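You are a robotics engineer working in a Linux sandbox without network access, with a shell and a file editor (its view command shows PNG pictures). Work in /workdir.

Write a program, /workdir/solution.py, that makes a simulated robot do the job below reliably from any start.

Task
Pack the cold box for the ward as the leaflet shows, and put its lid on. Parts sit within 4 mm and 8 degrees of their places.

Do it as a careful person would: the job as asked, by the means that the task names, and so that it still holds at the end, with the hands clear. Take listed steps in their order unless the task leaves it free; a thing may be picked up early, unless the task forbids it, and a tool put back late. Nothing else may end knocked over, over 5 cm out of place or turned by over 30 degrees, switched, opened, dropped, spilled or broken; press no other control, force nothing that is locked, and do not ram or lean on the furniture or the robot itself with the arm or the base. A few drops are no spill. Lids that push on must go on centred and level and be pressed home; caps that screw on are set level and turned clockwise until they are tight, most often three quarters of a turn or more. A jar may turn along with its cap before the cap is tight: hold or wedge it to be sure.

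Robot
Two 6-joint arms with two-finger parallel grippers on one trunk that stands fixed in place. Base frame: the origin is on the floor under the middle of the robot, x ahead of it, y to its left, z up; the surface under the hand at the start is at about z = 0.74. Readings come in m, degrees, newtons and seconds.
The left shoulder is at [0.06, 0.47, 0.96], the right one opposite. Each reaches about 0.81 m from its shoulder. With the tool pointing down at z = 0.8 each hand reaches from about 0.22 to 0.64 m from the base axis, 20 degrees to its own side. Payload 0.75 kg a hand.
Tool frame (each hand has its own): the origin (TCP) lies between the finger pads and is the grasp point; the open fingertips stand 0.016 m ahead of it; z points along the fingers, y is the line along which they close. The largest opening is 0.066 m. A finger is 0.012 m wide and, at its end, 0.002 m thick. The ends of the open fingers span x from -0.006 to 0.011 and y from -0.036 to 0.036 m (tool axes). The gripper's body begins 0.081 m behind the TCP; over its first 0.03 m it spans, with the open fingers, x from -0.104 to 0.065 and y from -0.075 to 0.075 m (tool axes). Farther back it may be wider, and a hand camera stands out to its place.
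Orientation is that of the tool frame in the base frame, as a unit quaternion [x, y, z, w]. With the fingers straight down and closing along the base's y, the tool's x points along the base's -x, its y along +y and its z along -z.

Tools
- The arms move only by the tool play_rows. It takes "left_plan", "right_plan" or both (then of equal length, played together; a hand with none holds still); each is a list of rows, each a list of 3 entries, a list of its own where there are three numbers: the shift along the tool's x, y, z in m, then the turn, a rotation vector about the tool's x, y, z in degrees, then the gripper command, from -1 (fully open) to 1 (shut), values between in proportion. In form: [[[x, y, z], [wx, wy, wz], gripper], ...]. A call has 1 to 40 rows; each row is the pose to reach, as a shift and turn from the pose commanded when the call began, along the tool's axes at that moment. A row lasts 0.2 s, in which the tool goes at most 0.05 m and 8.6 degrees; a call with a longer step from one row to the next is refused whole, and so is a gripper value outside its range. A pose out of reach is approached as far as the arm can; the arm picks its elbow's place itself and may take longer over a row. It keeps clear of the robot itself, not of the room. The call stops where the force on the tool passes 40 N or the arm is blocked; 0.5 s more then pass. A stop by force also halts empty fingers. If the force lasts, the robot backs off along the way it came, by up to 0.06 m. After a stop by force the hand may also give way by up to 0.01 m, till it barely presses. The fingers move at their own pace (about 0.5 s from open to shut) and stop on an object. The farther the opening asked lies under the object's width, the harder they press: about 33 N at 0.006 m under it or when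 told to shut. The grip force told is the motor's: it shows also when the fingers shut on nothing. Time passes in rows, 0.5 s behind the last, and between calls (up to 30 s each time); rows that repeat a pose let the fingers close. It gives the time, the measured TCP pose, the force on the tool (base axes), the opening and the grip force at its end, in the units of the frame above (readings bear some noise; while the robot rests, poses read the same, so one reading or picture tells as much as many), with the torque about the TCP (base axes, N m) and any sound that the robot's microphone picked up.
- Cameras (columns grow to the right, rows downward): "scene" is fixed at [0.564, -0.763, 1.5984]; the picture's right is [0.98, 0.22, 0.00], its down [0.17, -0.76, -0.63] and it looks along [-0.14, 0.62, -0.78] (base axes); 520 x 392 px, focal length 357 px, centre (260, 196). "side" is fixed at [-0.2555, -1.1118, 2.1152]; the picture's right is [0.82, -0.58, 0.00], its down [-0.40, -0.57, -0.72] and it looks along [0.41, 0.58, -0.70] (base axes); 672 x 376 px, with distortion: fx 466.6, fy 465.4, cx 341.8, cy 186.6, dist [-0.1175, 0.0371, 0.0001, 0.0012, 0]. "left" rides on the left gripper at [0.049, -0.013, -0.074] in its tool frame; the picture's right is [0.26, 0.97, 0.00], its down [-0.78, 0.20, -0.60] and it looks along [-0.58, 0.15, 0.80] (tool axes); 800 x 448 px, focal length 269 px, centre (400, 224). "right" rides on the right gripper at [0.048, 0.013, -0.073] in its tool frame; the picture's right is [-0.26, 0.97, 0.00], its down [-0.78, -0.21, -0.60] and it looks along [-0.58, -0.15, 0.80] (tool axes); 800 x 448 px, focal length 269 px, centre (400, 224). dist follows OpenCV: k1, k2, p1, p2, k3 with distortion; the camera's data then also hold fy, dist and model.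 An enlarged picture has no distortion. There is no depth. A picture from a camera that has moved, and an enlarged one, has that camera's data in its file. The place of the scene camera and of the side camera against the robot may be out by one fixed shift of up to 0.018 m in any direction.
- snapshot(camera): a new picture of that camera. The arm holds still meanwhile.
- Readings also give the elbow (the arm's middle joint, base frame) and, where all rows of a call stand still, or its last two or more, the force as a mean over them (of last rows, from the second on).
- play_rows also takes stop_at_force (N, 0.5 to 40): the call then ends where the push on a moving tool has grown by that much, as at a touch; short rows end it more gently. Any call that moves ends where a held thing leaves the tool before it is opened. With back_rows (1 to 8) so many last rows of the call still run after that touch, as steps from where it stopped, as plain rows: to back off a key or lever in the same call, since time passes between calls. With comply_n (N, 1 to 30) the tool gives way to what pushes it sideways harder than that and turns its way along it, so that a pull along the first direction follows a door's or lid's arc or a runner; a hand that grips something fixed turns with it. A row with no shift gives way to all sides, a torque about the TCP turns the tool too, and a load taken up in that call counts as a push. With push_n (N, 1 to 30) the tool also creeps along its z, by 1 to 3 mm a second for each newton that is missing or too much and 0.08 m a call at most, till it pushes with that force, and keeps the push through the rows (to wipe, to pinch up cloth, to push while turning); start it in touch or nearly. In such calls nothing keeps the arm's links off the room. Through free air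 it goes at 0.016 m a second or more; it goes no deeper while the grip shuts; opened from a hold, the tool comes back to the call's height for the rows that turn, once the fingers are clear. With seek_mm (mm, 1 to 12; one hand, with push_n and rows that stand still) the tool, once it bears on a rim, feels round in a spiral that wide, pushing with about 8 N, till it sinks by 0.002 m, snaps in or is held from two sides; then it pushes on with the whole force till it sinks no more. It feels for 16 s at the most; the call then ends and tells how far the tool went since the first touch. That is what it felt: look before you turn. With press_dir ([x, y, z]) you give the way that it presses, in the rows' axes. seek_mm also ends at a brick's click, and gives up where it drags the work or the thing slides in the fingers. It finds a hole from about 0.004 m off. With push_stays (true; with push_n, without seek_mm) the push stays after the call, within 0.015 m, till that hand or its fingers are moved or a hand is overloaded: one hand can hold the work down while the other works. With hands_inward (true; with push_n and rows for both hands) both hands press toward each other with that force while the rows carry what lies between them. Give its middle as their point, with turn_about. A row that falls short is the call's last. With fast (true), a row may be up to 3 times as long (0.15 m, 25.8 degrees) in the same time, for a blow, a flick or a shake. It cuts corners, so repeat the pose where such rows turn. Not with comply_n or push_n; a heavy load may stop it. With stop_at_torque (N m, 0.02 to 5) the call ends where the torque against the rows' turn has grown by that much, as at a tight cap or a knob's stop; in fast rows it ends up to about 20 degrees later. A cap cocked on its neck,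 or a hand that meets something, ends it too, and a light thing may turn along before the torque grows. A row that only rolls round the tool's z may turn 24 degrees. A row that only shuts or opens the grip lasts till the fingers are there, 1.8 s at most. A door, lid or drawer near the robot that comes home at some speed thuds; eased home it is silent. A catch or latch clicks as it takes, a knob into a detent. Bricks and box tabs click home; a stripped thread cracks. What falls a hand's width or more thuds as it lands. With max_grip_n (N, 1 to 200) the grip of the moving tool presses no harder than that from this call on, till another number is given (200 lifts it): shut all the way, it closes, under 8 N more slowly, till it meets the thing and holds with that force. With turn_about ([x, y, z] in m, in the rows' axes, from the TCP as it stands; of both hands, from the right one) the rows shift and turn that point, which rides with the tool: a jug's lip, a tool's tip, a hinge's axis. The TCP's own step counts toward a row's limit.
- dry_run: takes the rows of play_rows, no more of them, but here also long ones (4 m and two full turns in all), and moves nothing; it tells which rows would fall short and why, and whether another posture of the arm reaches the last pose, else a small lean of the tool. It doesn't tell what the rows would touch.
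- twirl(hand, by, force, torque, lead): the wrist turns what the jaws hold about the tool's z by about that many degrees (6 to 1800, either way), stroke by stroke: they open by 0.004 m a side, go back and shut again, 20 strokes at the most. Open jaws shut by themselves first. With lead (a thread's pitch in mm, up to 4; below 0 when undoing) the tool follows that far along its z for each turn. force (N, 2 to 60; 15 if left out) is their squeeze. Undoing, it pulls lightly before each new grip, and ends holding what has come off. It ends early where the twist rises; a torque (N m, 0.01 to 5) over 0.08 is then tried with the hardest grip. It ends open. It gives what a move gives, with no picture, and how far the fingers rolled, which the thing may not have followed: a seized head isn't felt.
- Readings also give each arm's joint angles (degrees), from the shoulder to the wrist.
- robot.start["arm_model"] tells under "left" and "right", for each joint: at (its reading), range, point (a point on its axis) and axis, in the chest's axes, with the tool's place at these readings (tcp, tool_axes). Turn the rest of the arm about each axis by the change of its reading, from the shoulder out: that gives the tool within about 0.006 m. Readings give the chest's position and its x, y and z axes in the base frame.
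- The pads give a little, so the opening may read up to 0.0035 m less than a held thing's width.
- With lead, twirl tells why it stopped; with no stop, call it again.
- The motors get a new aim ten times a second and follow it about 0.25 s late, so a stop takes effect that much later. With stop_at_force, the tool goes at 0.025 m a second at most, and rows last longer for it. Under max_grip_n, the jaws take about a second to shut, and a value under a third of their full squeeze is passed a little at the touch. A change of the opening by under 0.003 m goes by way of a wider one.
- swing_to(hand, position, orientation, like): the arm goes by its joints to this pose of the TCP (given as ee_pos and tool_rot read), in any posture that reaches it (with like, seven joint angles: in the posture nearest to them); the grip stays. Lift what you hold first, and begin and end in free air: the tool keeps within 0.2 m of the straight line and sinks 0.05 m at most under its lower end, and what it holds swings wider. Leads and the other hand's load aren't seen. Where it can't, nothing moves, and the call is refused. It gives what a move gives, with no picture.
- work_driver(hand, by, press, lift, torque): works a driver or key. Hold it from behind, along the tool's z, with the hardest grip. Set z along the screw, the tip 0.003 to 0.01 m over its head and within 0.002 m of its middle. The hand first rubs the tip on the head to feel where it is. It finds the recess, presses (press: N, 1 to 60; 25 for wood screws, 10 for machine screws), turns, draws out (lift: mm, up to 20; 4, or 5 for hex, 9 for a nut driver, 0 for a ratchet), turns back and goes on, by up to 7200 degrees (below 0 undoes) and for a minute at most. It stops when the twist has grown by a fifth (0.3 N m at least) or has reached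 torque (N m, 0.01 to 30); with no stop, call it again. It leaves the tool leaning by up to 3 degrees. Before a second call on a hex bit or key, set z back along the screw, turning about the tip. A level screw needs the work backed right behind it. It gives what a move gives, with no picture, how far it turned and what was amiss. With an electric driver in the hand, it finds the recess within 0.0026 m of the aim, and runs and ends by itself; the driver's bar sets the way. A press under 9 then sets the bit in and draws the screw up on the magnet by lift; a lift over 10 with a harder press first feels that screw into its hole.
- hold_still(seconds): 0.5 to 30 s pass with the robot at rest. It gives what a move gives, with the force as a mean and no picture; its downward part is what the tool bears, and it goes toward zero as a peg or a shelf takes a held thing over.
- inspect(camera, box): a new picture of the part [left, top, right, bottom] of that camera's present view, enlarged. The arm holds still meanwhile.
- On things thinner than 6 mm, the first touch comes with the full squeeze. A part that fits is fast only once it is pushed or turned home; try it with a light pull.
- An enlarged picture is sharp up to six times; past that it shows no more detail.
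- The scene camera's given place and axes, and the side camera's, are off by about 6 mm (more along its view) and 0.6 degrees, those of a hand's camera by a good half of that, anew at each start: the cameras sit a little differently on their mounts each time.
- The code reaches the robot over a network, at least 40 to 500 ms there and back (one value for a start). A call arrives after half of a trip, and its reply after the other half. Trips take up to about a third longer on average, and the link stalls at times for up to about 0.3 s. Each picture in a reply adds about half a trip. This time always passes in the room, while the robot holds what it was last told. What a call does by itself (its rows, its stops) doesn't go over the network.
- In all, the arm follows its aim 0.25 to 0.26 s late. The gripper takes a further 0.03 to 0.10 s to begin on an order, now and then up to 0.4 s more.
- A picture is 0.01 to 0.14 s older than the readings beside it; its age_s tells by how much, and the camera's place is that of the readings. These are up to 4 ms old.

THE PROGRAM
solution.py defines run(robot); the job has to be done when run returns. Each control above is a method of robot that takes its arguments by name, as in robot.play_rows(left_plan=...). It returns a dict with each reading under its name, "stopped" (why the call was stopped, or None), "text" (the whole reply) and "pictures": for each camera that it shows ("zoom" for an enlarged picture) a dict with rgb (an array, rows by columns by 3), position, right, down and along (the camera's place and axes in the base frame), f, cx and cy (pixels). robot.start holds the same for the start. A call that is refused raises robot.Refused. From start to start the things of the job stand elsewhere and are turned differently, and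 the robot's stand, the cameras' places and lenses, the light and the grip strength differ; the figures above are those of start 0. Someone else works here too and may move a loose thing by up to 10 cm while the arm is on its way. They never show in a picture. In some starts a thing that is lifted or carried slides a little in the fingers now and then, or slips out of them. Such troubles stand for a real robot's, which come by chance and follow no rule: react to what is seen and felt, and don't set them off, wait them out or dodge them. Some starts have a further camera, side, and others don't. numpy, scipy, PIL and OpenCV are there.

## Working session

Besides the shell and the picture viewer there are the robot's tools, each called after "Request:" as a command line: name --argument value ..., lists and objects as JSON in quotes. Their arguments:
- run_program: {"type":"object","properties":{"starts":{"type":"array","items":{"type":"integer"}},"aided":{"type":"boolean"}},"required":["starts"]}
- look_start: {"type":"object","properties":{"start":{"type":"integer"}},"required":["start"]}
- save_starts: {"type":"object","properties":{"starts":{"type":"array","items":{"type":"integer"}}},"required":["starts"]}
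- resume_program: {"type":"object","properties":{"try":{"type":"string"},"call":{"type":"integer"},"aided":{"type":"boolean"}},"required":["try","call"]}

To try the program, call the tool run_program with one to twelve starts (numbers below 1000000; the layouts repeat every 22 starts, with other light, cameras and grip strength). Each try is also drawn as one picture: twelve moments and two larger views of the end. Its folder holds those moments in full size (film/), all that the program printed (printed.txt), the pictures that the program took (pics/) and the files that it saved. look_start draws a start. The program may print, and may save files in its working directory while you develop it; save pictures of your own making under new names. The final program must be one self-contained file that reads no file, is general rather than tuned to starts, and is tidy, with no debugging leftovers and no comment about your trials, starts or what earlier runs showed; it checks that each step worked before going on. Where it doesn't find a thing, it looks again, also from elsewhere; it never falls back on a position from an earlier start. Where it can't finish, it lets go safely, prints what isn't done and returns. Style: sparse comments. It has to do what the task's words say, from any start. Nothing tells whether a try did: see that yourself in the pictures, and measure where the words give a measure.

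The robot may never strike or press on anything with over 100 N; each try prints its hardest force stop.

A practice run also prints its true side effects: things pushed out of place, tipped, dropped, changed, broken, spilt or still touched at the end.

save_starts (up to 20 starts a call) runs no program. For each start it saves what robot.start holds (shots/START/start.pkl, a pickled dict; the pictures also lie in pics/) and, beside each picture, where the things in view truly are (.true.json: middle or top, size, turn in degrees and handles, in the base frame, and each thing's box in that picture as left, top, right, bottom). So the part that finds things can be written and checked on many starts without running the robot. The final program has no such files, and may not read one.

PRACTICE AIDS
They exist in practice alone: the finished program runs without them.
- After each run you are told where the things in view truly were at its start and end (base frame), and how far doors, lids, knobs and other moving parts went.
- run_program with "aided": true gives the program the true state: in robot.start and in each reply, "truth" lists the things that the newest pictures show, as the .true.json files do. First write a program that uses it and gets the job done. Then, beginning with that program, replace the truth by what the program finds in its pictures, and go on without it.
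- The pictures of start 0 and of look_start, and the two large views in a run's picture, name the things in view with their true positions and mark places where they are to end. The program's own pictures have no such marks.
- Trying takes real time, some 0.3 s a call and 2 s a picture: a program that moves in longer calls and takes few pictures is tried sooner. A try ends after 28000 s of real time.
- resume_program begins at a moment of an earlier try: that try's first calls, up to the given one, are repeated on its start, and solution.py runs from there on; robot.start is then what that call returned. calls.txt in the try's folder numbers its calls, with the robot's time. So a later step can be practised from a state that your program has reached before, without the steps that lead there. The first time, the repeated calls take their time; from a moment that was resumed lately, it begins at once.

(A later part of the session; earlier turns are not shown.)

Request:
run_program --starts '[354,355,356,357,358,359,360,361,362,363,364,365]'

```text
start 354: the program ran to its end; ended at 515 s after 300 calls; force stops 0; side effects: none; picture: runs/035_start354/film.png
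truly, at the start (base frame, m): cold box middle [0.529, 0.055, 0.79], turned -89.0 degrees; vial insert middle [0.592, 0.326, 0.782], turned -9.0 degrees; insulin vial middle [0.335, 0.384, 0.769], turned 129.0 degrees; insulin vial middle [0.609, 0.202, 0.775], turned -49.0 degrees; insulin vial middle [0.376, -0.02, 0.769], turned -83.0 degrees; temperature logger middle [0.405, 0.04, 0.77], turned 38.0 degrees; cool pack middle [0.489, -0.429, 0.777], turned 126.0 degrees; cool pack middle [0.588, -0.351, 0.783], turned -7.0 degrees; cold box lid middle [0.53, -0.169, 0.769], turned 0.0 degrees; cool pack board middle [0.525, -0.225, 0.743], turned -90.0 degrees; cold dose board middle [0.525, 0.285, 0.749], turned -90.0 degrees
truly, at the end (base frame, m): cold box middle [0.302, 0.002, 0.79], turned -111.0 degrees; vial insert middle [0.3, 0.001, 0.792], turned -111.0 degrees; insulin vial middle [0.338, 0.02, 0.793], turned -36.0 degrees; insulin vial middle [0.318, -0.037, 0.793], turned -58.0 degrees; insulin vial middle [0.283, 0.04, 0.793], turned -159.0 degrees; cool pack middle [0.273, -0.071, 0.793], turned -110.0 degrees; cool pack middle [0.327, 0.077, 0.793], turned 69.0 degrees; cold box lid middle [0.302, 0.002, 0.855], turned 69.0 degrees; cold dose board middle [0.525, 0.285, 0.749], turned -90.0 degrees; cool pack board middle [0.525, -0.225, 0.743], turned -90.0 degrees
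The cold box is packed and closed.
calls 300 t 515 cpu 71

start 355: the program ran to its end; ended at 566 s after 291 calls; force stops 0; side effects: none; picture: runs/035_start355/film.png
truly, at the start (base frame, m): cold box middle [0.575, 0.1, 0.79], turned -90.0 degrees; vial insert middle [0.647, 0.494, 0.776], turned 174.0 degrees; insulin vial middle [0.415, 0.403, 0.755], turned 83.0 degrees; insulin vial middle [0.421, 0.303, 0.769], turned 133.0 degrees; insulin vial middle [0.541, 0.252, 0.775], turned -155.0 degrees; temperature logger middle [0.447, 0.108, 0.77], turned 132.0 degrees; cool pack middle [0.405, -0.079, 0.777], turned 144.0 degrees; cool pack middle [0.521, -0.28, 0.783], turned -113.0 degrees; cold box lid middle [0.58, -0.119, 0.769], turned 0.0 degrees; cool pack board middle [0.575, -0.175, 0.743], turned -90.0 degrees; cold dose board middle [0.575, 0.335, 0.749], turned -90.0 degrees
truly, at the end (base frame, m): cold box middle [0.307, 0.009, 0.79], turned -118.0 degrees; vial insert middle [0.306, 0.01, 0.792], turned -118.0 degrees; insulin vial middle [0.347, 0.023, 0.793], turned 83.0 degrees; insulin vial middle [0.294, 0.052, 0.793], turned 127.0 degrees; insulin vial middle [0.319, -0.029, 0.793], turned -166.0 degrees; temperature logger middle [0.265, -0.001, 0.794], turned -118.0 degrees; cool pack middle [0.343, 0.078, 0.793], turned 62.0 degrees; cool pack middle [0.273, -0.06, 0.793], turned -118.0 degrees; cold box lid middle [0.306, 0.009, 0.855], turned 62.0 degrees; cold dose board middle [0.575, 0.335, 0.749], turned -90.0 degrees
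The cold box is packed and closed.
calls 291 t 566 cpu 58

start 356: the program ran to its end; ended at 426 s after 271 calls; force stops 0; side effects: none; picture: runs/035_start356/film.png
truly, at the start (base frame, m): cold box middle [0.587, 0.051, 0.79], turned -176.0 degrees; vial insert middle [0.652, 0.267, 0.782], turned 85.0 degrees; insulin vial middle [0.459, 0.184, 0.769], turned -62.0 degrees; insulin vial middle [0.423, 0.433, 0.769], turned -125.0 degrees; insulin vial middle [0.394, 0.268, 0.769], turned 139.0 degrees; temperature logger middle [0.445, -0.014, 0.77], turned -16.0 degrees; cool pack middle [0.631, -0.235, 0.783], turned 166.0 degrees; cool pack middle [0.602, -0.429, 0.777], turned 75.0 degrees; cold box lid middle [0.464, -0.158, 0.769], turned 171.0 degrees; cool pack board middle [0.559, -0.233, 0.743], turned -90.0 degrees; cold dose board middle [0.589, 0.308, 0.749], turned -91.0 degrees
truly, at the end (base frame, m): cold box middle [0.341, 0.047, 0.79], turned -161.0 degrees; vial insert middle [0.343, 0.046, 0.792], turned -161.0 degrees; insulin vial middle [0.382, 0.028, 0.793], turned -29.0 degrees; insulin vial middle [0.324, 0.008, 0.793], turned 178.0 degrees; insulin vial middle [0.362, 0.084, 0.793], turned 120.0 degrees; temperature logger middle [0.304, 0.064, 0.794], turned -161.0 degrees; cool pack middle [0.417, 0.073, 0.793], turned -161.0 degrees; cool pack middle [0.268, 0.024, 0.793], turned 19.0 degrees; cold box lid middle [0.34, 0.046, 0.855], turned -161.0 degrees; cold dose board middle [0.589, 0.308, 0.749], turned -91.0 degrees; cool pack board middle [0.559, -0.233, 0.743], turned -90.0 degrees
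The cold box is packed and closed.
calls 271 t 426 cpu 59

start 357: the program ran to its end; ended at 566 s after 317 calls; force stops 0; side effects: none; picture: runs/035_start357/film.png
truly, at the start (base frame, m): cold box middle [0.575, 0.1, 0.79], turned -95.0 degrees; vial insert middle [0.642, 0.45, 0.781], turned 32.0 degrees; insulin vial middle [0.422, 0.382, 0.755], turned 88.0 degrees; insulin vial middle [0.433, 0.49, 0.769], turned -143.0 degrees; insulin vial middle [0.432, 0.115, 0.769], turned 126.0 degrees; temperature logger middle [0.446, 0.028, 0.77], turned 154.0 degrees; cool pack middle [0.634, -0.302, 0.783], turned 2.0 degrees; cool pack middle [0.54, -0.379, 0.777], turned -49.0 degrees; cold box lid middle [0.58, -0.119, 0.769], turned 0.0 degrees; cold dose board middle [0.579, 0.336, 0.749], turned -88.0 degrees; cool pack board middle [0.575, -0.175, 0.743], turned -90.0 degrees
truly, at the end (base frame, m): cold box middle [0.314, 0.01, 0.79], turned -94.0 degrees; vial insert middle [0.313, 0.009, 0.792], turned -93.0 degrees; insulin vial middle [0.34, -0.022, 0.793], turned -10.0 degrees; insulin vial middle [0.345, 0.037, 0.793], turned -148.0 degrees; insulin vial middle [0.285, 0.04, 0.793], turned 122.0 degrees; temperature logger middle [0.282, -0.02, 0.794], turned 87.0 degrees; cool pack middle [0.321, 0.089, 0.793], turned 86.0 degrees; cool pack middle [0.309, -0.067, 0.793], turned 86.0 degrees; cold box lid middle [0.313, 0.01, 0.855], turned 86.0 degrees; cold dose board middle [0.579, 0.336, 0.749], turned -88.0 degrees
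The cold box is packed and closed.
calls 317 t 566 cpu 67

start 358: the program ran to its end; ended at 518 s after 274 calls; force stops 0; side effects: none; picture: runs/035_start358/film.png
truly, at the start (base frame, m): cold box middle [0.521, 0.14, 0.79], turned -178.0 degrees; vial insert middle [0.651, 0.406, 0.782], turned 66.0 degrees; insulin vial middle [0.369, 0.297, 0.769], turned 68.0 degrees; insulin vial middle [0.447, 0.318, 0.755], turned 93.0 degrees; insulin vial middle [0.676, 0.183, 0.769], turned 71.0 degrees; temperature logger middle [0.628, 0.293, 0.776], turned 10.0 degrees; cool pack middle [0.408, -0.053, 0.777], turned 150.0 degrees; cool pack middle [0.608, -0.257, 0.783], turned -115.0 degrees; cold box lid middle [0.58, -0.119, 0.769], turned 0.0 degrees; cool pack board middle [0.575, -0.175, 0.743], turned -90.0 degrees
truly, at the end (base frame, m): cold box middle [0.326, 0.044, 0.79], turned -119.0 degrees; vial insert middle [0.327, 0.044, 0.792], turned -119.0 degrees; insulin vial middle [0.316, 0.085, 0.793], turned 62.0 degrees; insulin vial middle [0.34, 0.004, 0.793], turned 10.0 degrees; insulin vial middle [0.367, 0.056, 0.793], turned -51.0 degrees; temperature logger middle [0.287, 0.032, 0.794], turned 62.0 degrees; cool pack middle [0.287, -0.025, 0.793], turned -119.0 degrees; cool pack middle [0.362, 0.115, 0.793], turned -119.0 degrees; cold box lid middle [0.326, 0.043, 0.855], turned 61.0 degrees; cold dose board middle [0.605, 0.333, 0.749], turned -88.0 degrees
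The cold box is packed and closed.
calls 274 t 518 cpu 52

start 359: the program ran to its end; ended at 534 s after 288 calls; force stops 0; side effects: none; picture: runs/035_start359/film.png
truly, at the start (base frame, m): cold box middle [0.537, -0.058, 0.79], turned 173.0 degrees; vial insert middle [0.601, 0.289, 0.782], turned 92.0 degrees; insulin vial middle [0.472, 0.359, 0.769], turned -148.0 degrees; insulin vial middle [0.371, -0.02, 0.769], turned -92.0 degrees; insulin vial middle [0.367, 0.299, 0.755], turned 77.0 degrees; temperature logger middle [0.308, 0.216, 0.77], turned -51.0 degrees; cool pack middle [0.505, -0.375, 0.783], turned -90.0 degrees; cool pack middle [0.595, -0.563, 0.777], turned 47.0 degrees; cold box lid middle [0.519, -0.27, 0.769], turned -177.0 degrees; cool pack board middle [0.525, -0.325, 0.743], turned -90.0 degrees; cold dose board middle [0.517, 0.195, 0.749], turned -95.0 degrees
truly, at the end (base frame, m): cold box middle [0.337, -0.007, 0.79], turned 171.0 degrees; vial insert middle [0.338, -0.006, 0.792], turned 171.0 degrees; insulin vial middle [0.372, 0.019, 0.793], turned 133.0 degrees; insulin vial middle [0.304, -0.03, 0.793], turned -29.0 degrees; insulin vial middle [0.362, -0.039, 0.793], turned -154.0 degrees; temperature logger middle [0.313, 0.029, 0.794], turned 171.0 degrees; cool pack middle [0.416, -0.016, 0.793], turned 171.0 degrees; cool pack middle [0.261, 0.008, 0.793], turned -9.0 degrees; cold box lid middle [0.337, -0.007, 0.855], turned 171.0 degrees; cool pack board middle [0.525, -0.325, 0.743], turned -90.0 degrees; cold dose board middle [0.517, 0.195, 0.749], turned -95.0 degrees
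The cold box is packed and closed.
calls 288 t 534 cpu 94

start 360: the program ran to its end; ended at 449 s after 254 calls; force stops 0; side effects: none; picture: runs/035_start360/film.png
truly, at the start (base frame, m): cold box middle [0.487, 0.003, 0.79], turned 87.0 degrees; vial insert middle [0.568, 0.265, 0.782], turned -90.0 degrees; insulin vial middle [0.476, 0.387, 0.769], turned -140.0 degrees; insulin vial middle [0.604, 0.114, 0.769], turned 18.0 degrees; insulin vial middle [0.64, 0.406, 0.769], turned -139.0 degrees; temperature logger middle [0.425, 0.385, 0.77], turned 14.0 degrees; cool pack middle [0.369, -0.14, 0.777], turned -176.0 degrees; cool pack middle [0.384, -0.458, 0.777], turned -21.0 degrees; cold box lid middle [0.53, -0.219, 0.769], turned 0.0 degrees; cold dose board middle [0.525, 0.235, 0.749], turned -90.0 degrees; cool pack board middle [0.525, -0.275, 0.743], turned -90.0 degrees
truly, at the end (base frame, m): cold box middle [0.312, 0.006, 0.79], turned 91.0 degrees; vial insert middle [0.311, 0.006, 0.792], turned 90.0 degrees; insulin vial middle [0.282, -0.023, 0.793], turned -129.0 degrees; insulin vial middle [0.281, 0.036, 0.793], turned -143.0 degrees; insulin vial middle [0.342, -0.023, 0.793], turned -152.0 degrees; temperature logger middle [0.341, 0.035, 0.794], turned 90.0 degrees; cool pack middle [0.314, -0.071, 0.793], turned -89.0 degrees; cool pack middle [0.31, 0.083, 0.793], turned -89.0 degrees; cold box lid middle [0.312, 0.006, 0.855], turned 91.0 degrees; cool pack board middle [0.525, -0.275, 0.743], turned -90.0 degrees; cold dose board middle [0.525, 0.235, 0.749], turned -90.0 degrees
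The cold box is packed and closed.
calls 254 t 448 cpu 53

start 361: the program ran to its end; ended at 420 s after 255 calls; force stops 0; side effects: none; picture: runs/035_start361/film.png
truly, at the start (base frame, m): cold box middle [0.556, 0.021, 0.79], turned -179.0 degrees; vial insert middle [0.673, 0.35, 0.781], turned -45.0 degrees; insulin vial middle [0.552, 0.391, 0.769], turned 14.0 degrees; insulin vial middle [0.483, 0.17, 0.769], turned -60.0 degrees; insulin vial middle [0.563, 0.167, 0.775], turned -70.0 degrees; temperature logger middle [0.422, 0.205, 0.77], turned -13.0 degrees; cool pack middle [0.636, -0.525, 0.777], turned -174.0 degrees; cool pack middle [0.446, -0.181, 0.777], turned -136.0 degrees; cold box lid middle [0.651, -0.264, 0.769], turned -85.0 degrees; cool pack board middle [0.618, -0.284, 0.743], turned -89.0 degrees; cold dose board middle [0.63, 0.229, 0.749], turned -88.0 degrees
truly, at the end (base frame, m): cold box middle [0.361, 0.004, 0.79], turned -151.0 degrees; vial insert middle [0.361, 0.003, 0.792], turned -151.0 degrees; insulin vial middle [0.372, 0.042, 0.793], turned -27.0 degrees; insulin vial middle [0.349, -0.037, 0.793], turned -90.0 degrees; insulin vial middle [0.402, -0.01, 0.793], turned -95.0 degrees; temperature logger middle [0.321, 0.015, 0.794], turned 29.0 degrees; cool pack middle [0.43, 0.043, 0.793], turned -151.0 degrees; cool pack middle [0.292, -0.031, 0.793], turned -151.0 degrees; cold box lid middle [0.36, 0.004, 0.855], turned -151.0 degrees; cool pack board middle [0.618, -0.284, 0.743], turned -89.0 degrees
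The cold box is packed and closed.
calls 255 t 420 cpu 36

start 362: the program ran to its end; ended at 413 s after 259 calls; force stops 0; side effects: none; picture: runs/035_start362/film.png
truly, at the start (base frame, m): cold box middle [0.451, 0.064, 0.79], turned -2.0 degrees; vial insert middle [0.568, 0.315, 0.782], turned -90.0 degrees; insulin vial middle [0.605, 0.147, 0.769], turned 46.0 degrees; insulin vial middle [0.639, 0.492, 0.769], turned 92.0 degrees; insulin vial middle [0.463, 0.447, 0.769], turned -141.0 degrees; temperature logger middle [0.621, 0.008, 0.77], turned 70.0 degrees; cool pack middle [0.54, -0.477, 0.777], turned 164.0 degrees; cool pack middle [0.603, -0.325, 0.783], turned -103.0 degrees; cold box lid middle [0.563, -0.178, 0.769], turned -87.0 degrees; cold dose board middle [0.525, 0.285, 0.749], turned -90.0 degrees; cool pack board middle [0.525, -0.221, 0.743], turned -90.0 degrees
truly, at the end (base frame, m): cold box middle [0.331, 0.012, 0.79], turned 14.0 degrees; vial insert middle [0.331, 0.012, 0.792], turned 15.0 degrees; insulin vial middle [0.351, 0.048, 0.793], turned 142.0 degrees; insulin vial middle [0.31, -0.026, 0.793], turned 17.0 degrees; insulin vial middle [0.295, 0.034, 0.793], turned 151.0 degrees; temperature logger middle [0.367, -0.009, 0.794], turned -165.0 degrees; cool pack middle [0.256, -0.007, 0.793], turned -165.0 degrees; cool pack middle [0.406, 0.03, 0.793], turned -165.0 degrees; cold box lid middle [0.331, 0.011, 0.855], turned -166.0 degrees; cold dose board middle [0.525, 0.285, 0.749], turned -90.0 degrees; cool pack board middle [0.525, -0.221, 0.743], turned -90.0 degrees
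The cold box is packed and closed.
calls 259 t 413 cpu 30

start 363: the program ran to its end; ended at 435 s after 274 calls; force stops 0; side effects: none; picture: runs/035_start363/film.png
truly, at the start (base frame, m): cold box middle [0.41, 0.018, 0.79], turned -3.0 degrees; vial insert middle [0.65, 0.034, 0.776], turned -2.0 degrees; insulin vial middle [0.545, 0.399, 0.769], turned 153.0 degrees; insulin vial middle [0.648, -0.089, 0.769], turned -39.0 degrees; insulin vial middle [0.595, 0.191, 0.775], turned -52.0 degrees; temperature logger middle [0.377, 0.252, 0.77], turned -119.0 degrees; cool pack middle [0.502, -0.434, 0.777], turned 102.0 degrees; cool pack middle [0.576, -0.34, 0.783], turned -84.0 degrees; cold box lid middle [0.58, -0.219, 0.769], turned 0.0 degrees
truly, at the end (base frame, m): cold box middle [0.338, 0.005, 0.79], turned 12.0 degrees; vial insert middle [0.339, 0.005, 0.792], turned 12.0 degrees; insulin vial middle [0.303, 0.028, 0.793], turned 78.0 degrees; insulin vial middle [0.361, 0.041, 0.793], turned 59.0 degrees; insulin vial middle [0.315, -0.032, 0.793], turned -95.0 degrees; temperature logger middle [0.375, -0.018, 0.794], turned -168.0 degrees; cool pack middle [0.262, -0.007, 0.793], turned -168.0 degrees; cool pack middle [0.415, 0.021, 0.793], turned 11.0 degrees; cold box lid middle [0.339, 0.004, 0.855], turned 12.0 degrees; cool pack board middle [0.575, -0.275, 0.743], turned -90.0 degrees; cold dose board middle [0.575, 0.235, 0.749], turned -90.0 degrees
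The cold box is packed and closed.
calls 274 t 435 cpu 38

start 364: the program ran to its end; ended at 649 s after 363 calls; force stops 0; side effects: none; picture: runs/035_start364/film.png
truly, at the start (base frame, m): cold box middle [0.547, 0.16, 0.79], turned -95.0 degrees; vial insert middle [0.559, 0.47, 0.782], turned 74.0 degrees; insulin vial middle [0.366, 0.41, 0.769], turned 113.0 degrees; insulin vial middle [0.371, 0.214, 0.769], turned 130.0 degrees; insulin vial middle [0.396, 0.527, 0.769], turned -60.0 degrees; temperature logger middle [0.332, 0.265, 0.77], turned -168.0 degrees; cool pack middle [0.572, -0.352, 0.777], turned -51.0 degrees; cool pack middle [0.547, -0.208, 0.783], turned 97.0 degrees; cold box lid middle [0.464, -0.065, 0.769], turned 179.0 degrees; cool pack board middle [0.507, -0.14, 0.743], turned -90.0 degrees; cold dose board middle [0.525, 0.385, 0.749], turned -90.0 degrees
truly, at the end (base frame, m): cold box middle [0.305, 0.005, 0.79], turned -94.0 degrees; vial insert middle [0.304, 0.006, 0.792], turned -94.0 degrees; insulin vial middle [0.335, 0.034, 0.793], turned -68.0 degrees; insulin vial middle [0.333, -0.025, 0.793], turned -16.0 degrees; insulin vial middle [0.277, 0.037, 0.793], turned -84.0 degrees; temperature logger middle [0.271, -0.021, 0.794], turned -94.0 degrees; cool pack middle [0.299, -0.073, 0.793], turned 86.0 degrees; cool pack middle [0.309, 0.083, 0.793], turned 87.0 degrees; cold box lid middle [0.305, 0.006, 0.855], turned -94.0 degrees; cold dose board middle [0.525, 0.385, 0.749], turned -90.0 degrees
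The cold box is packed and closed.
calls 363 t 649 cpu 60

start 365: the program ran to its end; ended at 469 s after 283 calls; force stops 0; side effects: none; picture: runs/035_start365/film.png
truly, at the start (base frame, m): cold box middle [0.525, 0.05, 0.79], turned -90.0 degrees; vial insert middle [0.593, 0.36, 0.782], turned 36.0 degrees; insulin vial middle [0.348, 0.304, 0.769], turned -174.0 degrees; insulin vial middle [0.373, 0.102, 0.769], turned 173.0 degrees; insulin vial middle [0.625, 0.197, 0.775], turned -165.0 degrees; temperature logger middle [0.38, 0.043, 0.77], turned -15.0 degrees; cool pack middle [0.461, -0.313, 0.783], turned 123.0 degrees; cool pack middle [0.56, -0.397, 0.777], turned 79.0 degrees; cold box lid middle [0.53, -0.169, 0.769], turned 0.0 degrees; cold dose board middle [0.528, 0.287, 0.749], turned -98.0 degrees; cool pack board middle [0.525, -0.225, 0.743], turned -90.0 degrees
truly, at the end (base frame, m): cold box middle [0.309, 0.01, 0.79], turned -88.0 degrees; vial insert middle [0.308, 0.009, 0.792], turned -89.0 degrees; insulin vial middle [0.278, 0.038, 0.793], turned -147.0 degrees; insulin vial middle [0.338, 0.041, 0.793], turned -142.0 degrees; insulin vial middle [0.339, -0.021, 0.793], turned -169.0 degrees; temperature logger middle [0.279, -0.022, 0.794], turned 91.0 degrees; cool pack middle [0.307, 0.088, 0.793], turned -89.0 degrees; cool pack middle [0.312, -0.067, 0.793], turned 92.0 degrees; cold box lid middle [0.308, 0.011, 0.855], turned 92.0 degrees; cold dose board middle [0.528, 0.287, 0.749], turned -98.0 degrees; cool pack board middle [0.525, -0.225, 0.743], turned -90.0 degrees
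The cold box is packed and closed.
calls 283 t 469 cpu 67
```

```bash
cd /workdir; ls runs/035_start354; cat tools/ends.py tools/lastopen.py; for s in $(seq 354 365); do echo $s $(grep -cE "SLIP" runs/035_start$s/debug.txt) $(grep -c STOPPED runs/035_start$s/debug.txt) $(grep -c MOVE runs/035_start$s/debug.txt) $(grep SEATED runs/035_start$s/debug.txt | grep -oE "err [0-9.]+" | cut -c5- | sort -n | tail -1); done
```

```text
calls.txt
debug.txt
film
film.png
log.pkl
notes.pkl
pics
printed.txt
solution.py
states.pkl
"""usage: ends.py < text with 'start N' and 'truly, at the end' lines"""
import re,sys,numpy as np
PL={'cool pack':[(78,0,53),(-78,0,53)],'vial insert':[(0,0,52)],'insulin vial':[(30,30,53),(-30,30,53),(-30,-30,53)],'temperature logger':[(30,-30,54)],'cold box lid':[(0,0,115)]}
for line in sys.stdin:
    m=re.match(r'(\d+):(.*)',line)
    if not m: continue
    it=[(n.strip(),np.array([float(x),float(y),float(z)]),float(a)) for n,x,y,z,a in re.findall(r'([a-z ]+?) middle \[([-\d.]+), ([-\d.]+), ([-\d.]+)\], turned ([-\d.]+)',m[2])]
    _,c,a=it[0]; R=np.array([[np.cos(np.radians(a)),np.sin(np.radians(a)),0],[-np.sin(np.radians(a)),np.cos(np.radians(a)),0],[0,0,1]])
    out=[];n_=0
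    for n,p,y in it[1:]:
        if n not in PL: continue
        q=R@(p-[c[0],c[1],.74])*1e3; e=min(np.linalg.norm(q-t) for t in PL[n]); n_+=1
        dy=0 if n=='insulin vial' else abs((y-a+180)%360-180) if n=='vial insert' else abs((y-a+90)%180-90)
        out.append('%s %.1f/%d'%(n.split()[-1][:3],e,dy))
    print(m[1],n_,'of 8:',', '.join(out))
import sys,glob,cv2,numpy as np
out=[]
for s in sys.argv[2:]:
    best=None
    for f in sorted(glob.glob('/workdir/runs/%s_start%s/pics/*.png'%(sys.argv[1],s)))[::-1][:16]:
        im=cv2.imread(f); b,g,r=im.astype(float).transpose(2,0,1)
        m=((r>170)&(r>1.35*g)&(g>1.35*b)).astype('u1'); n,_,st,c=cv2.connectedComponentsWithStats(m)
        k=[i for i in range(1,n) if st[i,4]>120]
        if len(k)>=3: best=(f,im,c[k].mean(0)); break
    if best is None: print(s,'none'); continue
    f,im,c=best; x=int(np.clip(c[0]-200,0,400)); y=int(np.clip(c[1]-160,0,128)); im=cv2.resize(im[y:y+320,x:x+400],(320,256),interpolation=cv2.INTER_AREA)
    cv2.putText(im,s+' '+f.split('/')[-1][:-4],(5,18),0,0.55,(0,255,255),2); out.append(im)
c=min(4,len(out))
while len(out)%c: out.append(0*out[0])
cv2.imwrite('/workdir/view/a.png',np.vstack([np.hstack(out[i:i+c]) for i in range(0,len(out),c)]))
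354 0 0 13 3.4
355 0 0 14 2.8
356 0 0 10 2.2
357 1 1 15 3.3
358 0 0 11 3.1
359 0 0 12 3.8
360 0 0 10 2.6
361 0 0 9 3.4
362 0 0 11 2.4
363 0 0 11 3.5
364 0 0 13 2.9
365 0 0 11 1.7
```

```bash
cd /workdir && cat > /tmp/ends.txt <<'E'
354: cold box middle [0.302, 0.002, 0.79], turned -111.0 degrees; vial insert middle [0.3, 0.001, 0.792], turned -111.0 degrees; insulin vial middle [0.338, 0.02, 0.793], turned -36.0 degrees; insulin vial middle [0.318, -0.037, 0.793], turned -58.0 degrees; insulin vial middle [0.283, 0.04, 0.793], turned -159.0 degrees; cool pack middle [0.273, -0.071, 0.793], turned -110.0 degrees; cool pack middle [0.327, 0.077, 0.793], turned 69.0 degrees; cold box lid middle [0.302, 0.002, 0.855], turned 69.0 degrees
359: cold box middle [0.337, -0.007, 0.79], turned 171.0 degrees; vial insert middle [0.338, -0.006, 0.792], turned 171.0 degrees; insulin vial middle [0.372, 0.019, 0.793], turned 133.0 degrees; insulin vial middle [0.304, -0.03, 0.793], turned -29.0 degrees; insulin vial middle [0.362, -0.039, 0.793], turned -154.0 degrees; temperature logger middle [0.313, 0.029, 0.794], turned 171.0 degrees; cool pack middle [0.416, -0.016, 0.793], turned 171.0 degrees; cool pack middle [0.261, 0.008, 0.793], turned -9.0 degrees; cold box lid middle [0.337, -0.007, 0.855], turned 171.0 degrees
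363: cold box middle [0.41, 0.018, 0.79], turned -3.0 degrees
358: cold box middle [0.326, 0.044, 0.79], turned -119.0 degrees; vial insert middle [0.327, 0.044, 0.792], turned -119.0 degrees; insulin vial middle [0.316, 0.085, 0.793], turned 62.0 degrees; insulin vial middle [0.34, 0.004, 0.793], turned 10.0 degrees; insulin vial middle [0.367, 0.056, 0.793], turned -51.0 degrees; temperature logger middle [0.287, 0.032, 0.794], turned 62.0 degrees; cool pack middle [0.287, -0.025, 0.793], turned -119.0 degrees; cool pack middle [0.362, 0.115, 0.793], turned -119.0 degrees; cold box lid middle [0.326, 0.043, 0.855], turned 61.0 degrees
361: cold box middle [0.361, 0.004, 0.79], turned -151.0 degrees; vial insert middle [0.361, 0.003, 0.792], turned -151.0 degrees; insulin vial middle [0.372, 0.042, 0.793], turned -27.0 degrees; insulin vial middle [0.349, -0.037, 0.793], turned -90.0 degrees; insulin vial middle [0.402, -0.01, 0.793], turned -95.0 degrees; temperature logger middle [0.321, 0.015, 0.794], turned 29.0 degrees; cool pack middle [0.43, 0.043, 0.793], turned -151.0 degrees; cool pack middle [0.292, -0.031, 0.793], turned -151.0 degrees; cold box lid middle [0.36, 0.004, 0.855], turned -151.0 degrees
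E
python3 tools/ends.py < /tmp/ends.txt; grep -E "MOVE|BOXPLAN|SLIP|STOPPED" runs/035_start357/debug.txt;  grep -E "MOVE|BOXPLAN|SLIP|STOPPED" runs/035_start364/debug.txt; python3 tools/lastopen.py 035 354 357 359 364
```

```text
354 7 of 8: ins 2.2/0, via 2.9/0, via 1.3/0, via 1.9/0, pac 1.1/1, pac 3.7/0, lid 0.0/0
359 8 of 8: ins 1.4/0, via 1.3/0, via 2.3/0, via 2.3/0, log 1.9/0, pac 3.8/0, pac 3.0/0, lid 0.0/0
363 0 of 8: 
358 8 of 8: ins 1.0/0, via 1.7/0, via 2.4/0, via 0.4/0, log 1.8/1, pac 1.4/0, pac 3.3/0, lid 1.0/0
361 8 of 8: ins 1.0/0, via 2.9/0, via 0.4/0, via 2.3/0, log 1.0/0, pac 1.4/0, pac 2.9/0, lid 1.0/0
 21 BOXPLAN left > [0.3 0. ] yaw -109, in way ['vial', 'logger'] fixed []
 21 MOVE vial left at [0.429 0.118 0.771] a22 p0 c4.3 > [0.4  0.28] tilt 0 yaw -30 t=43
 36 BOXPLAN left > [0.3 0. ] yaw -94, in way ['logger'] fixed []
 36 MOVE logger left at [0.444 0.031 0.773] a2 p15 c5.3 > [0.34 0.28] tilt 0 yaw 59 t=97
 51 BOXPLAN left > [0.3 0. ] yaw -94, in way [] fixed []
 51 MOVE cold box left at [0.573 0.105 0.79 ] a12 p7 c0.3 > [0.3 0. ] tilt 0 yaw -94 t=127
 64 BOXPLAN None fixed []
 64 MOVE cool pack right at [ 0.543 -0.375  0.779] a12 p-7 c1.3  t=161
 90 MOVE cool pack right at [ 0.635 -0.295  0.786] a0 p22 c1.7  t=203
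 96    STOPPED stopped in row 7 (right hand): the held thing left the tool; the commanded pose is now the measured one
 96 SLIPPED
100 MOVE cool pack right at [ 0.638 -0.298  0.784] a0 p22 c1.7  t=220
132 MOVE vial insert left at [0.635 0.458 0.78 ] a0 p7 c0.2  t=264
170 MOVE vial left at [0.403 0.278 0.769] a0 p0 c0.9  t=318
190 MOVE vial left at [0.424 0.494 0.77 ] a0 p0 c1.4  t=351
211 MOVE vial left at [0.414 0.388 0.755] a12 p-97 c13.9 > [0.39 0.21] tilt 90 yaw 59 t=386
226 MOVE vial left at [0.403 0.237 0.755] a12 p-45 c9.6 > [0.37 0.2 ] tilt 0 yaw 180 t=413
241 MOVE vial left at [0.37  0.199 0.768] a9 p0 c1.4  t=442
261 MOVE logger left at [0.339 0.285 0.767] a3 p0 c0.4  t=474
290 MOVE lid right at [ 0.58  -0.114  0.77 ] a0 p22 c1.2  t=517
293 MOVE lid right at [ 0.562 -0.159  0.77 ] a5 p7 c0.3  t=526
 21 BOXPLAN left > [0.3 0. ] yaw -79, in way ['lid', 'vial', 'logger'] fixed []
 21 MOVE lid right at [ 0.463 -0.064  0.771] a0 p0 c4.1 > [ 0.37 -0.28] tilt 0 yaw 29 t=43
 36 BOXPLAN left > [0.3 0. ] yaw -79, in way ['vial', 'logger'] fixed []
 36 MOVE vial left at [0.369 0.215 0.771] a21 p-7 c5.1 > [0.31 0.36] tilt 0 yaw 29 t=87
 52 BOXPLAN left > [0.3 0. ] yaw -79, in way ['logger'] fixed []
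 52 MOVE logger left at [0.333 0.266 0.771] a3 p-7 c4.0 > [0.37 0.32] tilt 0 yaw 0 t=125
 67 BOXPLAN left > [0.3 0. ] yaw -94, in way [] fixed []
 67 MOVE cold box left at [0.549 0.162 0.788] a12 p0 c0.1 > [0.3 0. ] tilt 0 yaw -94 t=153
 80 BOXPLAN None fixed []
 80 MOVE cool pack right at [ 0.573 -0.35   0.778] a12 p-7 c1.3  t=184
109 MOVE cool pack right at [ 0.548 -0.202  0.787] a0 p15 c2.1  t=227
140 MOVE vial insert left at [0.557 0.473 0.782] a22 p0 c0.2  t=269
173 MOVE vial left at [0.392 0.532 0.769] a1 p0 c1.1  t=321
199 MOVE vial left at [0.363 0.412 0.77 ] a0 p0 c1.7  t=361
225 MOVE vial left at [0.31  0.358 0.77 ] a21 p-7 c2.1  t=398
248 MOVE logger left at [0.376 0.317 0.768] a3 p0 c0.4  t=435
291 MOVE lid right at [ 0.375 -0.278  0.767] a0 p0 c0.0  t=496
334 MOVE lid right at [ 0.433 -0.279  0.768] a0 p0 c0.0  t=594
```

View /workdir/view/a.png

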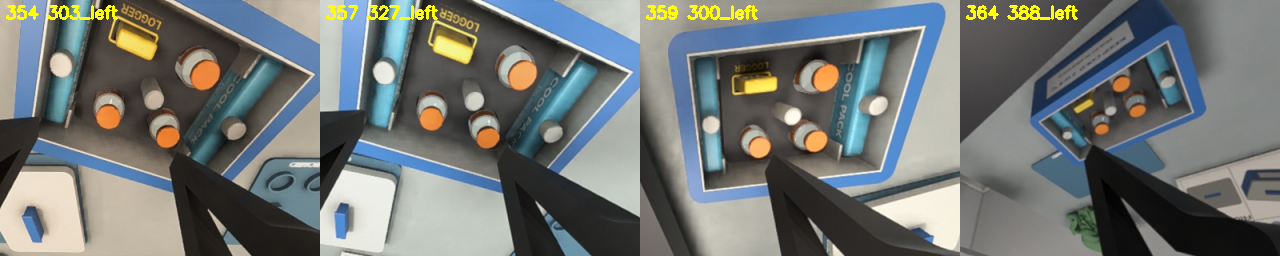

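```bash
cd /workdir && awk '$1>=248' runs/035_start364/debug.txt | cut -c1-170 | grep -v "part " | tail -75
```

```text
250    box 79 0.87 [1.8 0.7 0.2 mm -0.3 0.1 0.3 deg]
252   grasp err [1.2 -0.3 0.8 mm -0.0 0.1 -0.5 deg]
255    load 47 0.98 [0.6 1.6 0.7 mm 0.3 -0.3 -0.1 deg] open 29.1
255    box 39 1.00 [-0.1 0.2 -0.2 mm -0.1 -0.0 -0.0 deg]
257    load 49 1.00 [-0.2 0.5 -1.2 mm -0.7 0.2 0.1 deg] open 29.1
257    box 278 1.00 [-1.3 -0.7 0.3 mm 0.2 -0.3 -0.4 deg]
259    load 41 0.84 [0.1 0.0 0.4 mm 0.1 -0.1 0.0 deg] open 29.1
259    box 228 1.00 [-0.6 -0.1 -0.0 mm -0.0 0.0 -0.0 deg]
259    align [3.0 1.8 32.8 mm -0.0 -0.3 0.3 deg] 3.5 
261    load 46 0.94 [-0.3 0.0 0.2 mm 0.0 0.3 0.2 deg] open 29.1
261    box 217 0.97 [-0.0 -0.1 -0.2 mm 0.1 0.1 -0.0 deg]
261    align [-2.0 -0.5 25.8 mm -0.4 0.0 0.1 deg] 2.1 
263    load 46 0.94 [-0.0 0.1 0.1 mm -0.0 0.1 0.1 deg] open 29.1
263    box 224 0.99 [0.5 -0.0 0.1 mm -0.0 -0.0 0.0 deg]
263    align [-2.7 -0.2 28.9 mm -0.1 0.4 -0.1 deg] 2.7 
265    load 47 0.96 [0.3 0.0 0.0 mm -0.1 -0.2 -0.1 deg] open 29.1
265    box 229 0.99 [-0.2 -0.1 0.1 mm -0.0 -0.0 0.0 deg]
265    align [0.8 1.5 33.6 mm 0.3 0.1 -0.2 deg] 1.8 
267    load 45 0.90 [0.2 -0.2 -0.0 mm -0.1 -0.1 0.0 deg] open 29.1
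267    box 194 0.94 [-0.0 -0.5 0.3 mm -0.4 -0.4 -0.1 deg]
267    enter [4.2 2.1 20.3 mm 0.9 -0.6 0.2 deg] 4.7 
271    load 44 0.88 [-0.1 0.1 0.1 mm 0.1 0.1 0.1 deg] open 29.1
271    box 217 0.94 [0.1 -0.2 0.0 mm -0.0 -0.2 -0.0 deg]
271    align [3.2 -2.0 31.1 mm 0.0 -0.1 -0.1 deg] 3.8 
273    load 40 0.80 [-0.1 -0.1 -0.1 mm -0.1 0.1 -0.1 deg] open 29.1
273    box 230 1.00 [0.0 0.4 -0.4 mm 0.2 0.4 0.1 deg]
273    align [2.6 0.9 33.8 mm 0.2 -0.9 -0.2 deg] 2.8 
275    load 45 0.90 [-0.1 0.0 0.1 mm 0.0 0.1 -0.0 deg] open 29.1
275    box 226 1.00 [-0.2 0.3 0.1 mm 0.1 0.2 0.0 deg]
275    align [0.7 -0.0 30.9 mm -0.2 -0.7 -0.3 deg] 0.7 
277    load 28 0.97 [-0.1 -0.0 -0.0 mm 0.0 0.1 -0.0 deg] open 29.1
277    box 173 0.95 [-0.2 -0.6 0.0 mm -0.3 -0.3 -0.1 deg]
277    enter [-0.3 1.4 8.2 mm 0.0 0.5 0.3 deg] 1.5 
278    home [-2.2 -0.4 -0.8 mm -0.1 0.3 0.5 deg] 2.3 
282    box 270 1.00 [0.4 0.7 0.0 mm 0.3 0.2 0.1 deg]
282  SEATED logger True [ 28.3 -31.4  52.7] err 1.6 mm 0.5 deg 
284    box 271 0.99 [-0.6 0.1 -0.1 mm 0.0 0.6 -0.1 deg]
284  SEATED cool pack True [-78.1  -0.6  52.6] err 0.8 mm 1.3 deg 
284  SEATED cool pack False [77.5 -0.3 52.7] err 0.5 mm 1.2 deg 
287    box 201 1.00 [1.9 0.6 -0.3 mm 0.2 -0.3 -0.0 deg]
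287  SEATED cool pack False [77.5 -0.3 52.7] err 0.5 mm 1.2 deg 
287  SEATED vial False [-29.   29.8  52.4] err 0.9 mm 0.7 deg 
289    box 321 0.99 [-0.5 -0.5 0.4 mm -0.1 -0.0 0.1 deg]
289  SEATED vial True [-30.8  28.8  52.1] err 1.0 mm 0.3 deg 
289  SEATED vial True [28.3 30.  52.8] err 1.3 mm 0.6 deg 
289  SEATED vial False [-27.9 -28.   52.7] err 2.9 mm 0.2 deg 
291    box 321 1.00 [-0.6 0.3 0.0 mm 0.0 0.1 -0.0 deg]
291  SEATED vial True [-30.3 -29.5  52.4] err 0.6 mm 0.4 deg 
291  SEATED logger False [ 28.3 -31.4  52.7] err 1.5 mm 0.6 deg 
291 MOVE lid right at [ 0.375 -0.278  0.767] a0 p0 c0.0  t=496
294    box 35 1.00 [-0.7 0.0 0.0 mm 0.0 0.0 0.3 deg]
296   grasp err [-0.3 0.7 0.7 mm -0.1 -0.3 0.1 deg]
299    load 118 0.87 [1.2 -0.0 0.6 mm 0.2 -0.0 0.2 deg] open 13.3
299    box 13 1.00 [-0.1 0.0 0.2 mm 0.0 -0.0 0.0 deg]
305    box 221 0.97 [2.5 1.4 0.7 mm 0.7 -0.2 -0.3 deg]
312    box 248 0.98 [-0.3 -0.1 0.1 mm -0.2 0.2 -0.0 deg]
319    box 247 0.98 [-0.1 -0.1 0.0 mm 0.0 0.1 -0.0 deg]
326    box 249 0.98 [0.1 -0.4 -0.3 mm -0.1 0.0 0.0 deg]
329    load 108 0.90 [9.0 -0.2 -1.7 mm -0.3 4.5 -0.1 deg] open 13.3
329    box 11 1.00 [-0.9 -3.5 0.1 mm -0.3 -0.1 -0.2 deg]
331   down [3.8 -0.6 4.7 mm -0.0 -1.0 -0.1 deg]
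334 MOVE lid right at [ 0.433 -0.279  0.768] a0 p0 c0.0  t=594
336    box 34 1.00 [-0.5 -3.8 -0.1 mm -0.3 -0.1 0.1 deg]
338   grasp err [1.0 -0.2 -0.4 mm -0.1 0.3 -0.0 deg]
341    load 122 0.92 [0.1 -0.2 -0.1 mm -0.1 0.4 0.0 deg] open 13.3
341    box 28 0.97 [-0.0 -0.6 0.1 mm -0.0 -0.0 -0.1 deg]
347    box 243 0.95 [0.4 4.8 0.1 mm 0.7 -0.2 -0.1 deg]
351    watch 166 0.90 37 0.93 [-1.0 -3.5 120.7 mm 2.7 -1.2 -179.5 deg] corr [-4.8  0.7  0.8]
353    watch 195 0.92 38 0.83 [1.4 -1.3 103.6 mm -0.6 0.3 179.8 deg] corr [ 0.8  0.9 -0.4]
353    align [1.4 -1.3 11.6 mm -0.2 -0.4 -0.2 deg] 2.2 
355    watch 205 0.92 38 0.83 [-1.4 0.8 92.6 mm 0.6 1.0 179.9 deg] corr [-0.  -0.6  0.2]
355    enter [-1.4 0.8 0.6 mm -0.6 0.4 -0.1 deg] 1.8 
356    home [-1.3 0.9 1.1 mm -0.1 0.5 -0.1 deg] 1.8 
361    box 41 0.77 [1.2 -0.9 0.1 mm -0.5 0.2 -0.2 deg]
361  SEATED lid True [  0.    0.5 115.7] err 0.8 mm 0.8 deg 
```

```bash
cd /workdir && cat tools/calls.py; sed -n 296,312p runs/035_start364/calls.txt | cut -c1-120; python3 tools/calls.py 2 035_start364:303,305,310,351
```

```text
"""pictures by call number: calls.py COLS run:n,n"""
exec(open('/workdir/tools/dbg.py').read())
out=[]
for spec in sys.argv[2:]:
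    run,ns=spec.split(':'); L={e['n']:e for e in load(run)}
    for n in ns.split(','):
        p=list(L[int(n)]['reply']['pictures'].values())[0]; im=cv2.resize(cv2.imread(p['file']),(600,336),interpolation=cv2.INTER_AREA)
        cv2.putText(im,run[-3:]+' call '+n,(5,18),0,0.6,(0,255,255),2); out.append(im)
tile(out,int(sys.argv[1]))
296 506.9 s play_rows
297 508.4 s play_rows
298 510.4 s play_rows
299 510.6 s snapshot
300 514.1 s play_rows
301 517.2 s play_rows
302 517.4 s snapshot
303 521.6 s play_rows
304 523.7 s play_rows
305 523.9 s snapshot
306 527.9 s play_rows
307 532.0 s play_rows
308 535.1 s play_rows
309 535.2 s snapshot
310 539.4 s play_rows
311 541.5 s play_rows
312 541.6 s snapshotTraceback (most recent call last):
  File "/workdir/tools/calls.py", line 7, in <module>
    p=list(L[int(n)]['reply']['pictures'].values())[0]; im=cv2.resize(cv2.imread(p['file']),(600,336),interpolation=cv2.INTER_AREA)
      ~~~~~~~~~~~~~~~~~~~~~~~~~~~~~~~~~~~~~~~~~~~~~^^^
IndexError: list index out of range
```

View /workdir/view/a.png

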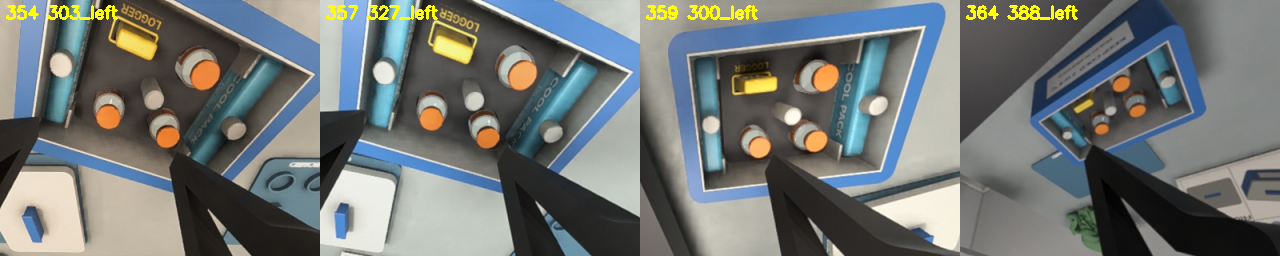

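```bash
cd /workdir && grep snapshot runs/035_start364/calls.txt | tail -18 | cut -d' ' -f1 | tr '\n' ' '; python3 tools/calls.py 2 035_start364:302,309,344,351
```

```text
299 302 305 309 312 316 319 323 326 329 336 341 344 347 351 353 355 361 
```

View /workdir/view/a.png

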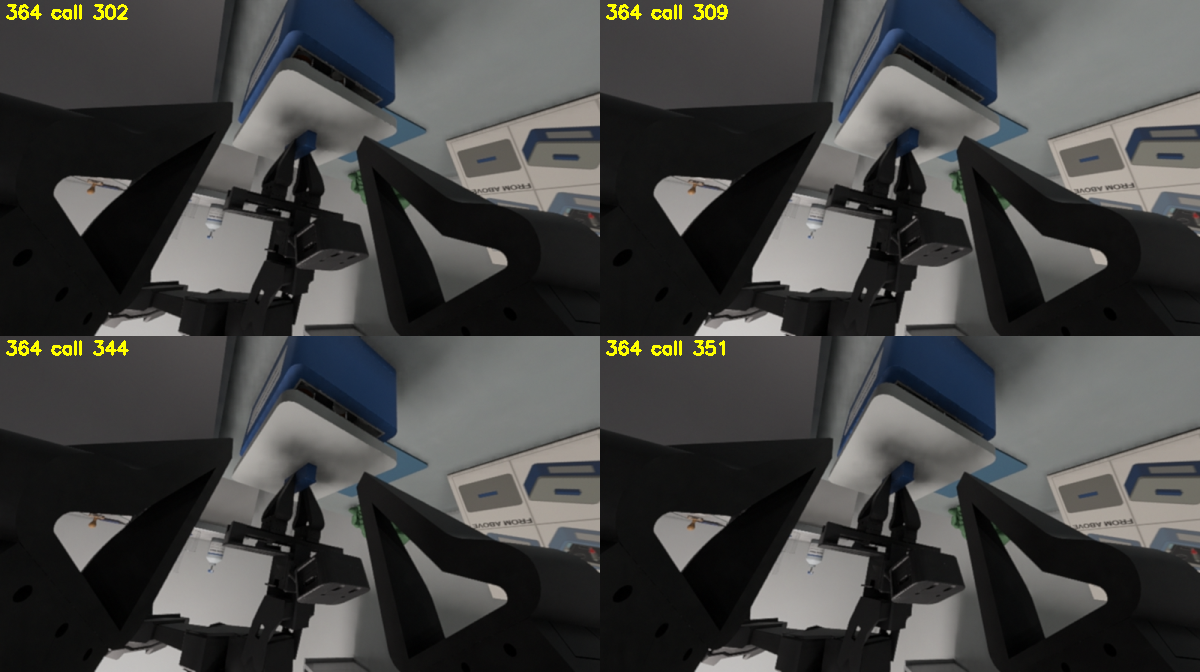

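```bash
cd /workdir && for r in runs/031_* runs/032_* runs/035_*; do [ -f $r/debug.txt ] && echo "$(basename $r) $(awk '/MOVE lid/{f=1;s=""} f&&/watch/&&s==""{s=$3" "$4" "$5" "$6} END{print s}' $r/debug.txt) lidmoves $(grep -c 'MOVE lid.*c[0-9.]*  t' $r/debug.txt) $(grep 'MOVE cold' $r/debug.txt | tail -1 | grep -oE '> .* yaw -?[0-9]+')"; done
```

```text
031_start305 135 0.97 82 0.91 lidmoves 1 > [0.3 0. ] tilt 0 yaw -90
031_start309 196 0.99 116 0.91 lidmoves 1 > [0.33 0.  ] tilt 0 yaw 140
031_start310 134 0.97 38 1.00 lidmoves 1 > [0.3 0. ] tilt 0 yaw -103
031_start311 142 0.90 34 1.00 lidmoves 1 > [0.3  0.04] tilt 0 yaw -89
031_start312  lidmoves 0 > [0.33 0.04] tilt 0 yaw -161
031_start313 154 0.96 76 0.96 lidmoves 1 > [0.3 0. ] tilt 0 yaw -94
031_start314  lidmoves 0 > [0.33 0.04] tilt 0 yaw -134
031_start315 121 0.99 147 0.99 lidmoves 1 > [0.33 0.  ] tilt 0 yaw 173
031_start327 143 0.97 82 0.92 lidmoves 1 > [0.3 0. ] tilt 0 yaw -90
031_start331 118 0.94 132 0.91 lidmoves 1 > [ 0.33 -0.04] tilt 0 yaw -157
031_start349 149 0.99 79 0.98 lidmoves 1 > [0.3 0. ] tilt 0 yaw -90
031_start353 113 0.94 128 0.84 lidmoves 1 > [ 0.33 -0.04] tilt 0 yaw -144
032_start312 164 0.85 122 0.90 lidmoves 1 > [0.33 0.04] tilt 0 yaw -161
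032_start314 137 0.90 113 0.88 lidmoves 1 > [0.33 0.04] tilt 0 yaw -134
032_start316 156 0.83 80 1.00 lidmoves 1 > [0.3 0. ] tilt 0 yaw 87
032_start317 134 1.00 142 0.92 lidmoves 1 > [0.36 0.  ] tilt 0 yaw -149
032_start318 130 0.98 135 0.89 lidmoves 1 > [0.33 0.  ] tilt 0 yaw 13
032_start319 123 0.95 132 0.86 lidmoves 1 > [0.3 0. ] tilt 0 yaw 11
032_start320 165 0.88 78 1.00 lidmoves 1 > [0.3 0. ] tilt 0 yaw -94
032_start321 134 0.96 77 0.96 lidmoves 1 > [0.3 0. ] tilt 0 yaw -90
032_start322 143 0.96 86 0.98 lidmoves 1 > [0.3 0. ] tilt 0 yaw -91
032_start323 123 0.98 141 0.94 lidmoves 1 > [0.33 0.  ] tilt 0 yaw 13
032_start324 108 0.92 140 0.93 lidmoves 1 > [0.33 0.  ] tilt 0 yaw 15
032_start325 125 0.93 129 0.85 lidmoves 1 > [0.33 0.  ] tilt 0 yaw -168
035_start354 160 0.97 45 0.87 lidmoves 1 > [0.3 0. ] tilt 0 yaw -111
035_start355 150 0.91 73 0.96 lidmoves 1 > [0.3 0. ] tilt 0 yaw -118
035_start356 202 0.91 115 0.93 lidmoves 1 > [0.33 0.04] tilt 0 yaw -162
035_start357 94 0.80 77 0.96 lidmoves 2 > [0.3 0. ] tilt 0 yaw -94
035_start358 197 0.96 66 1.00 lidmoves 1 > [0.33 0.04] tilt 0 yaw -119
035_start359 123 0.98 147 0.99 lidmoves 1 > [0.33 0.  ] tilt 0 yaw 173
035_start360 125 0.79 53 1.00 lidmoves 1 > [0.3 0. ] tilt 0 yaw 87
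035_start361 117 0.91 110 0.75 lidmoves 1 > [0.36 0.  ] tilt 0 yaw -149
035_start362 113 0.97 127 0.84 lidmoves 1 > [0.33 0.  ] tilt 0 yaw 13
035_start363 134 0.94 130 0.88 lidmoves 1 > [0.33 0.  ] tilt 0 yaw 11
035_start364 166 0.90 37 0.93 lidmoves 2 > [0.3 0. ] tilt 0 yaw -94
035_start365 135 0.88 72 1.00 lidmoves 1 > [0.3 0. ] tilt 0 yaw -90
```

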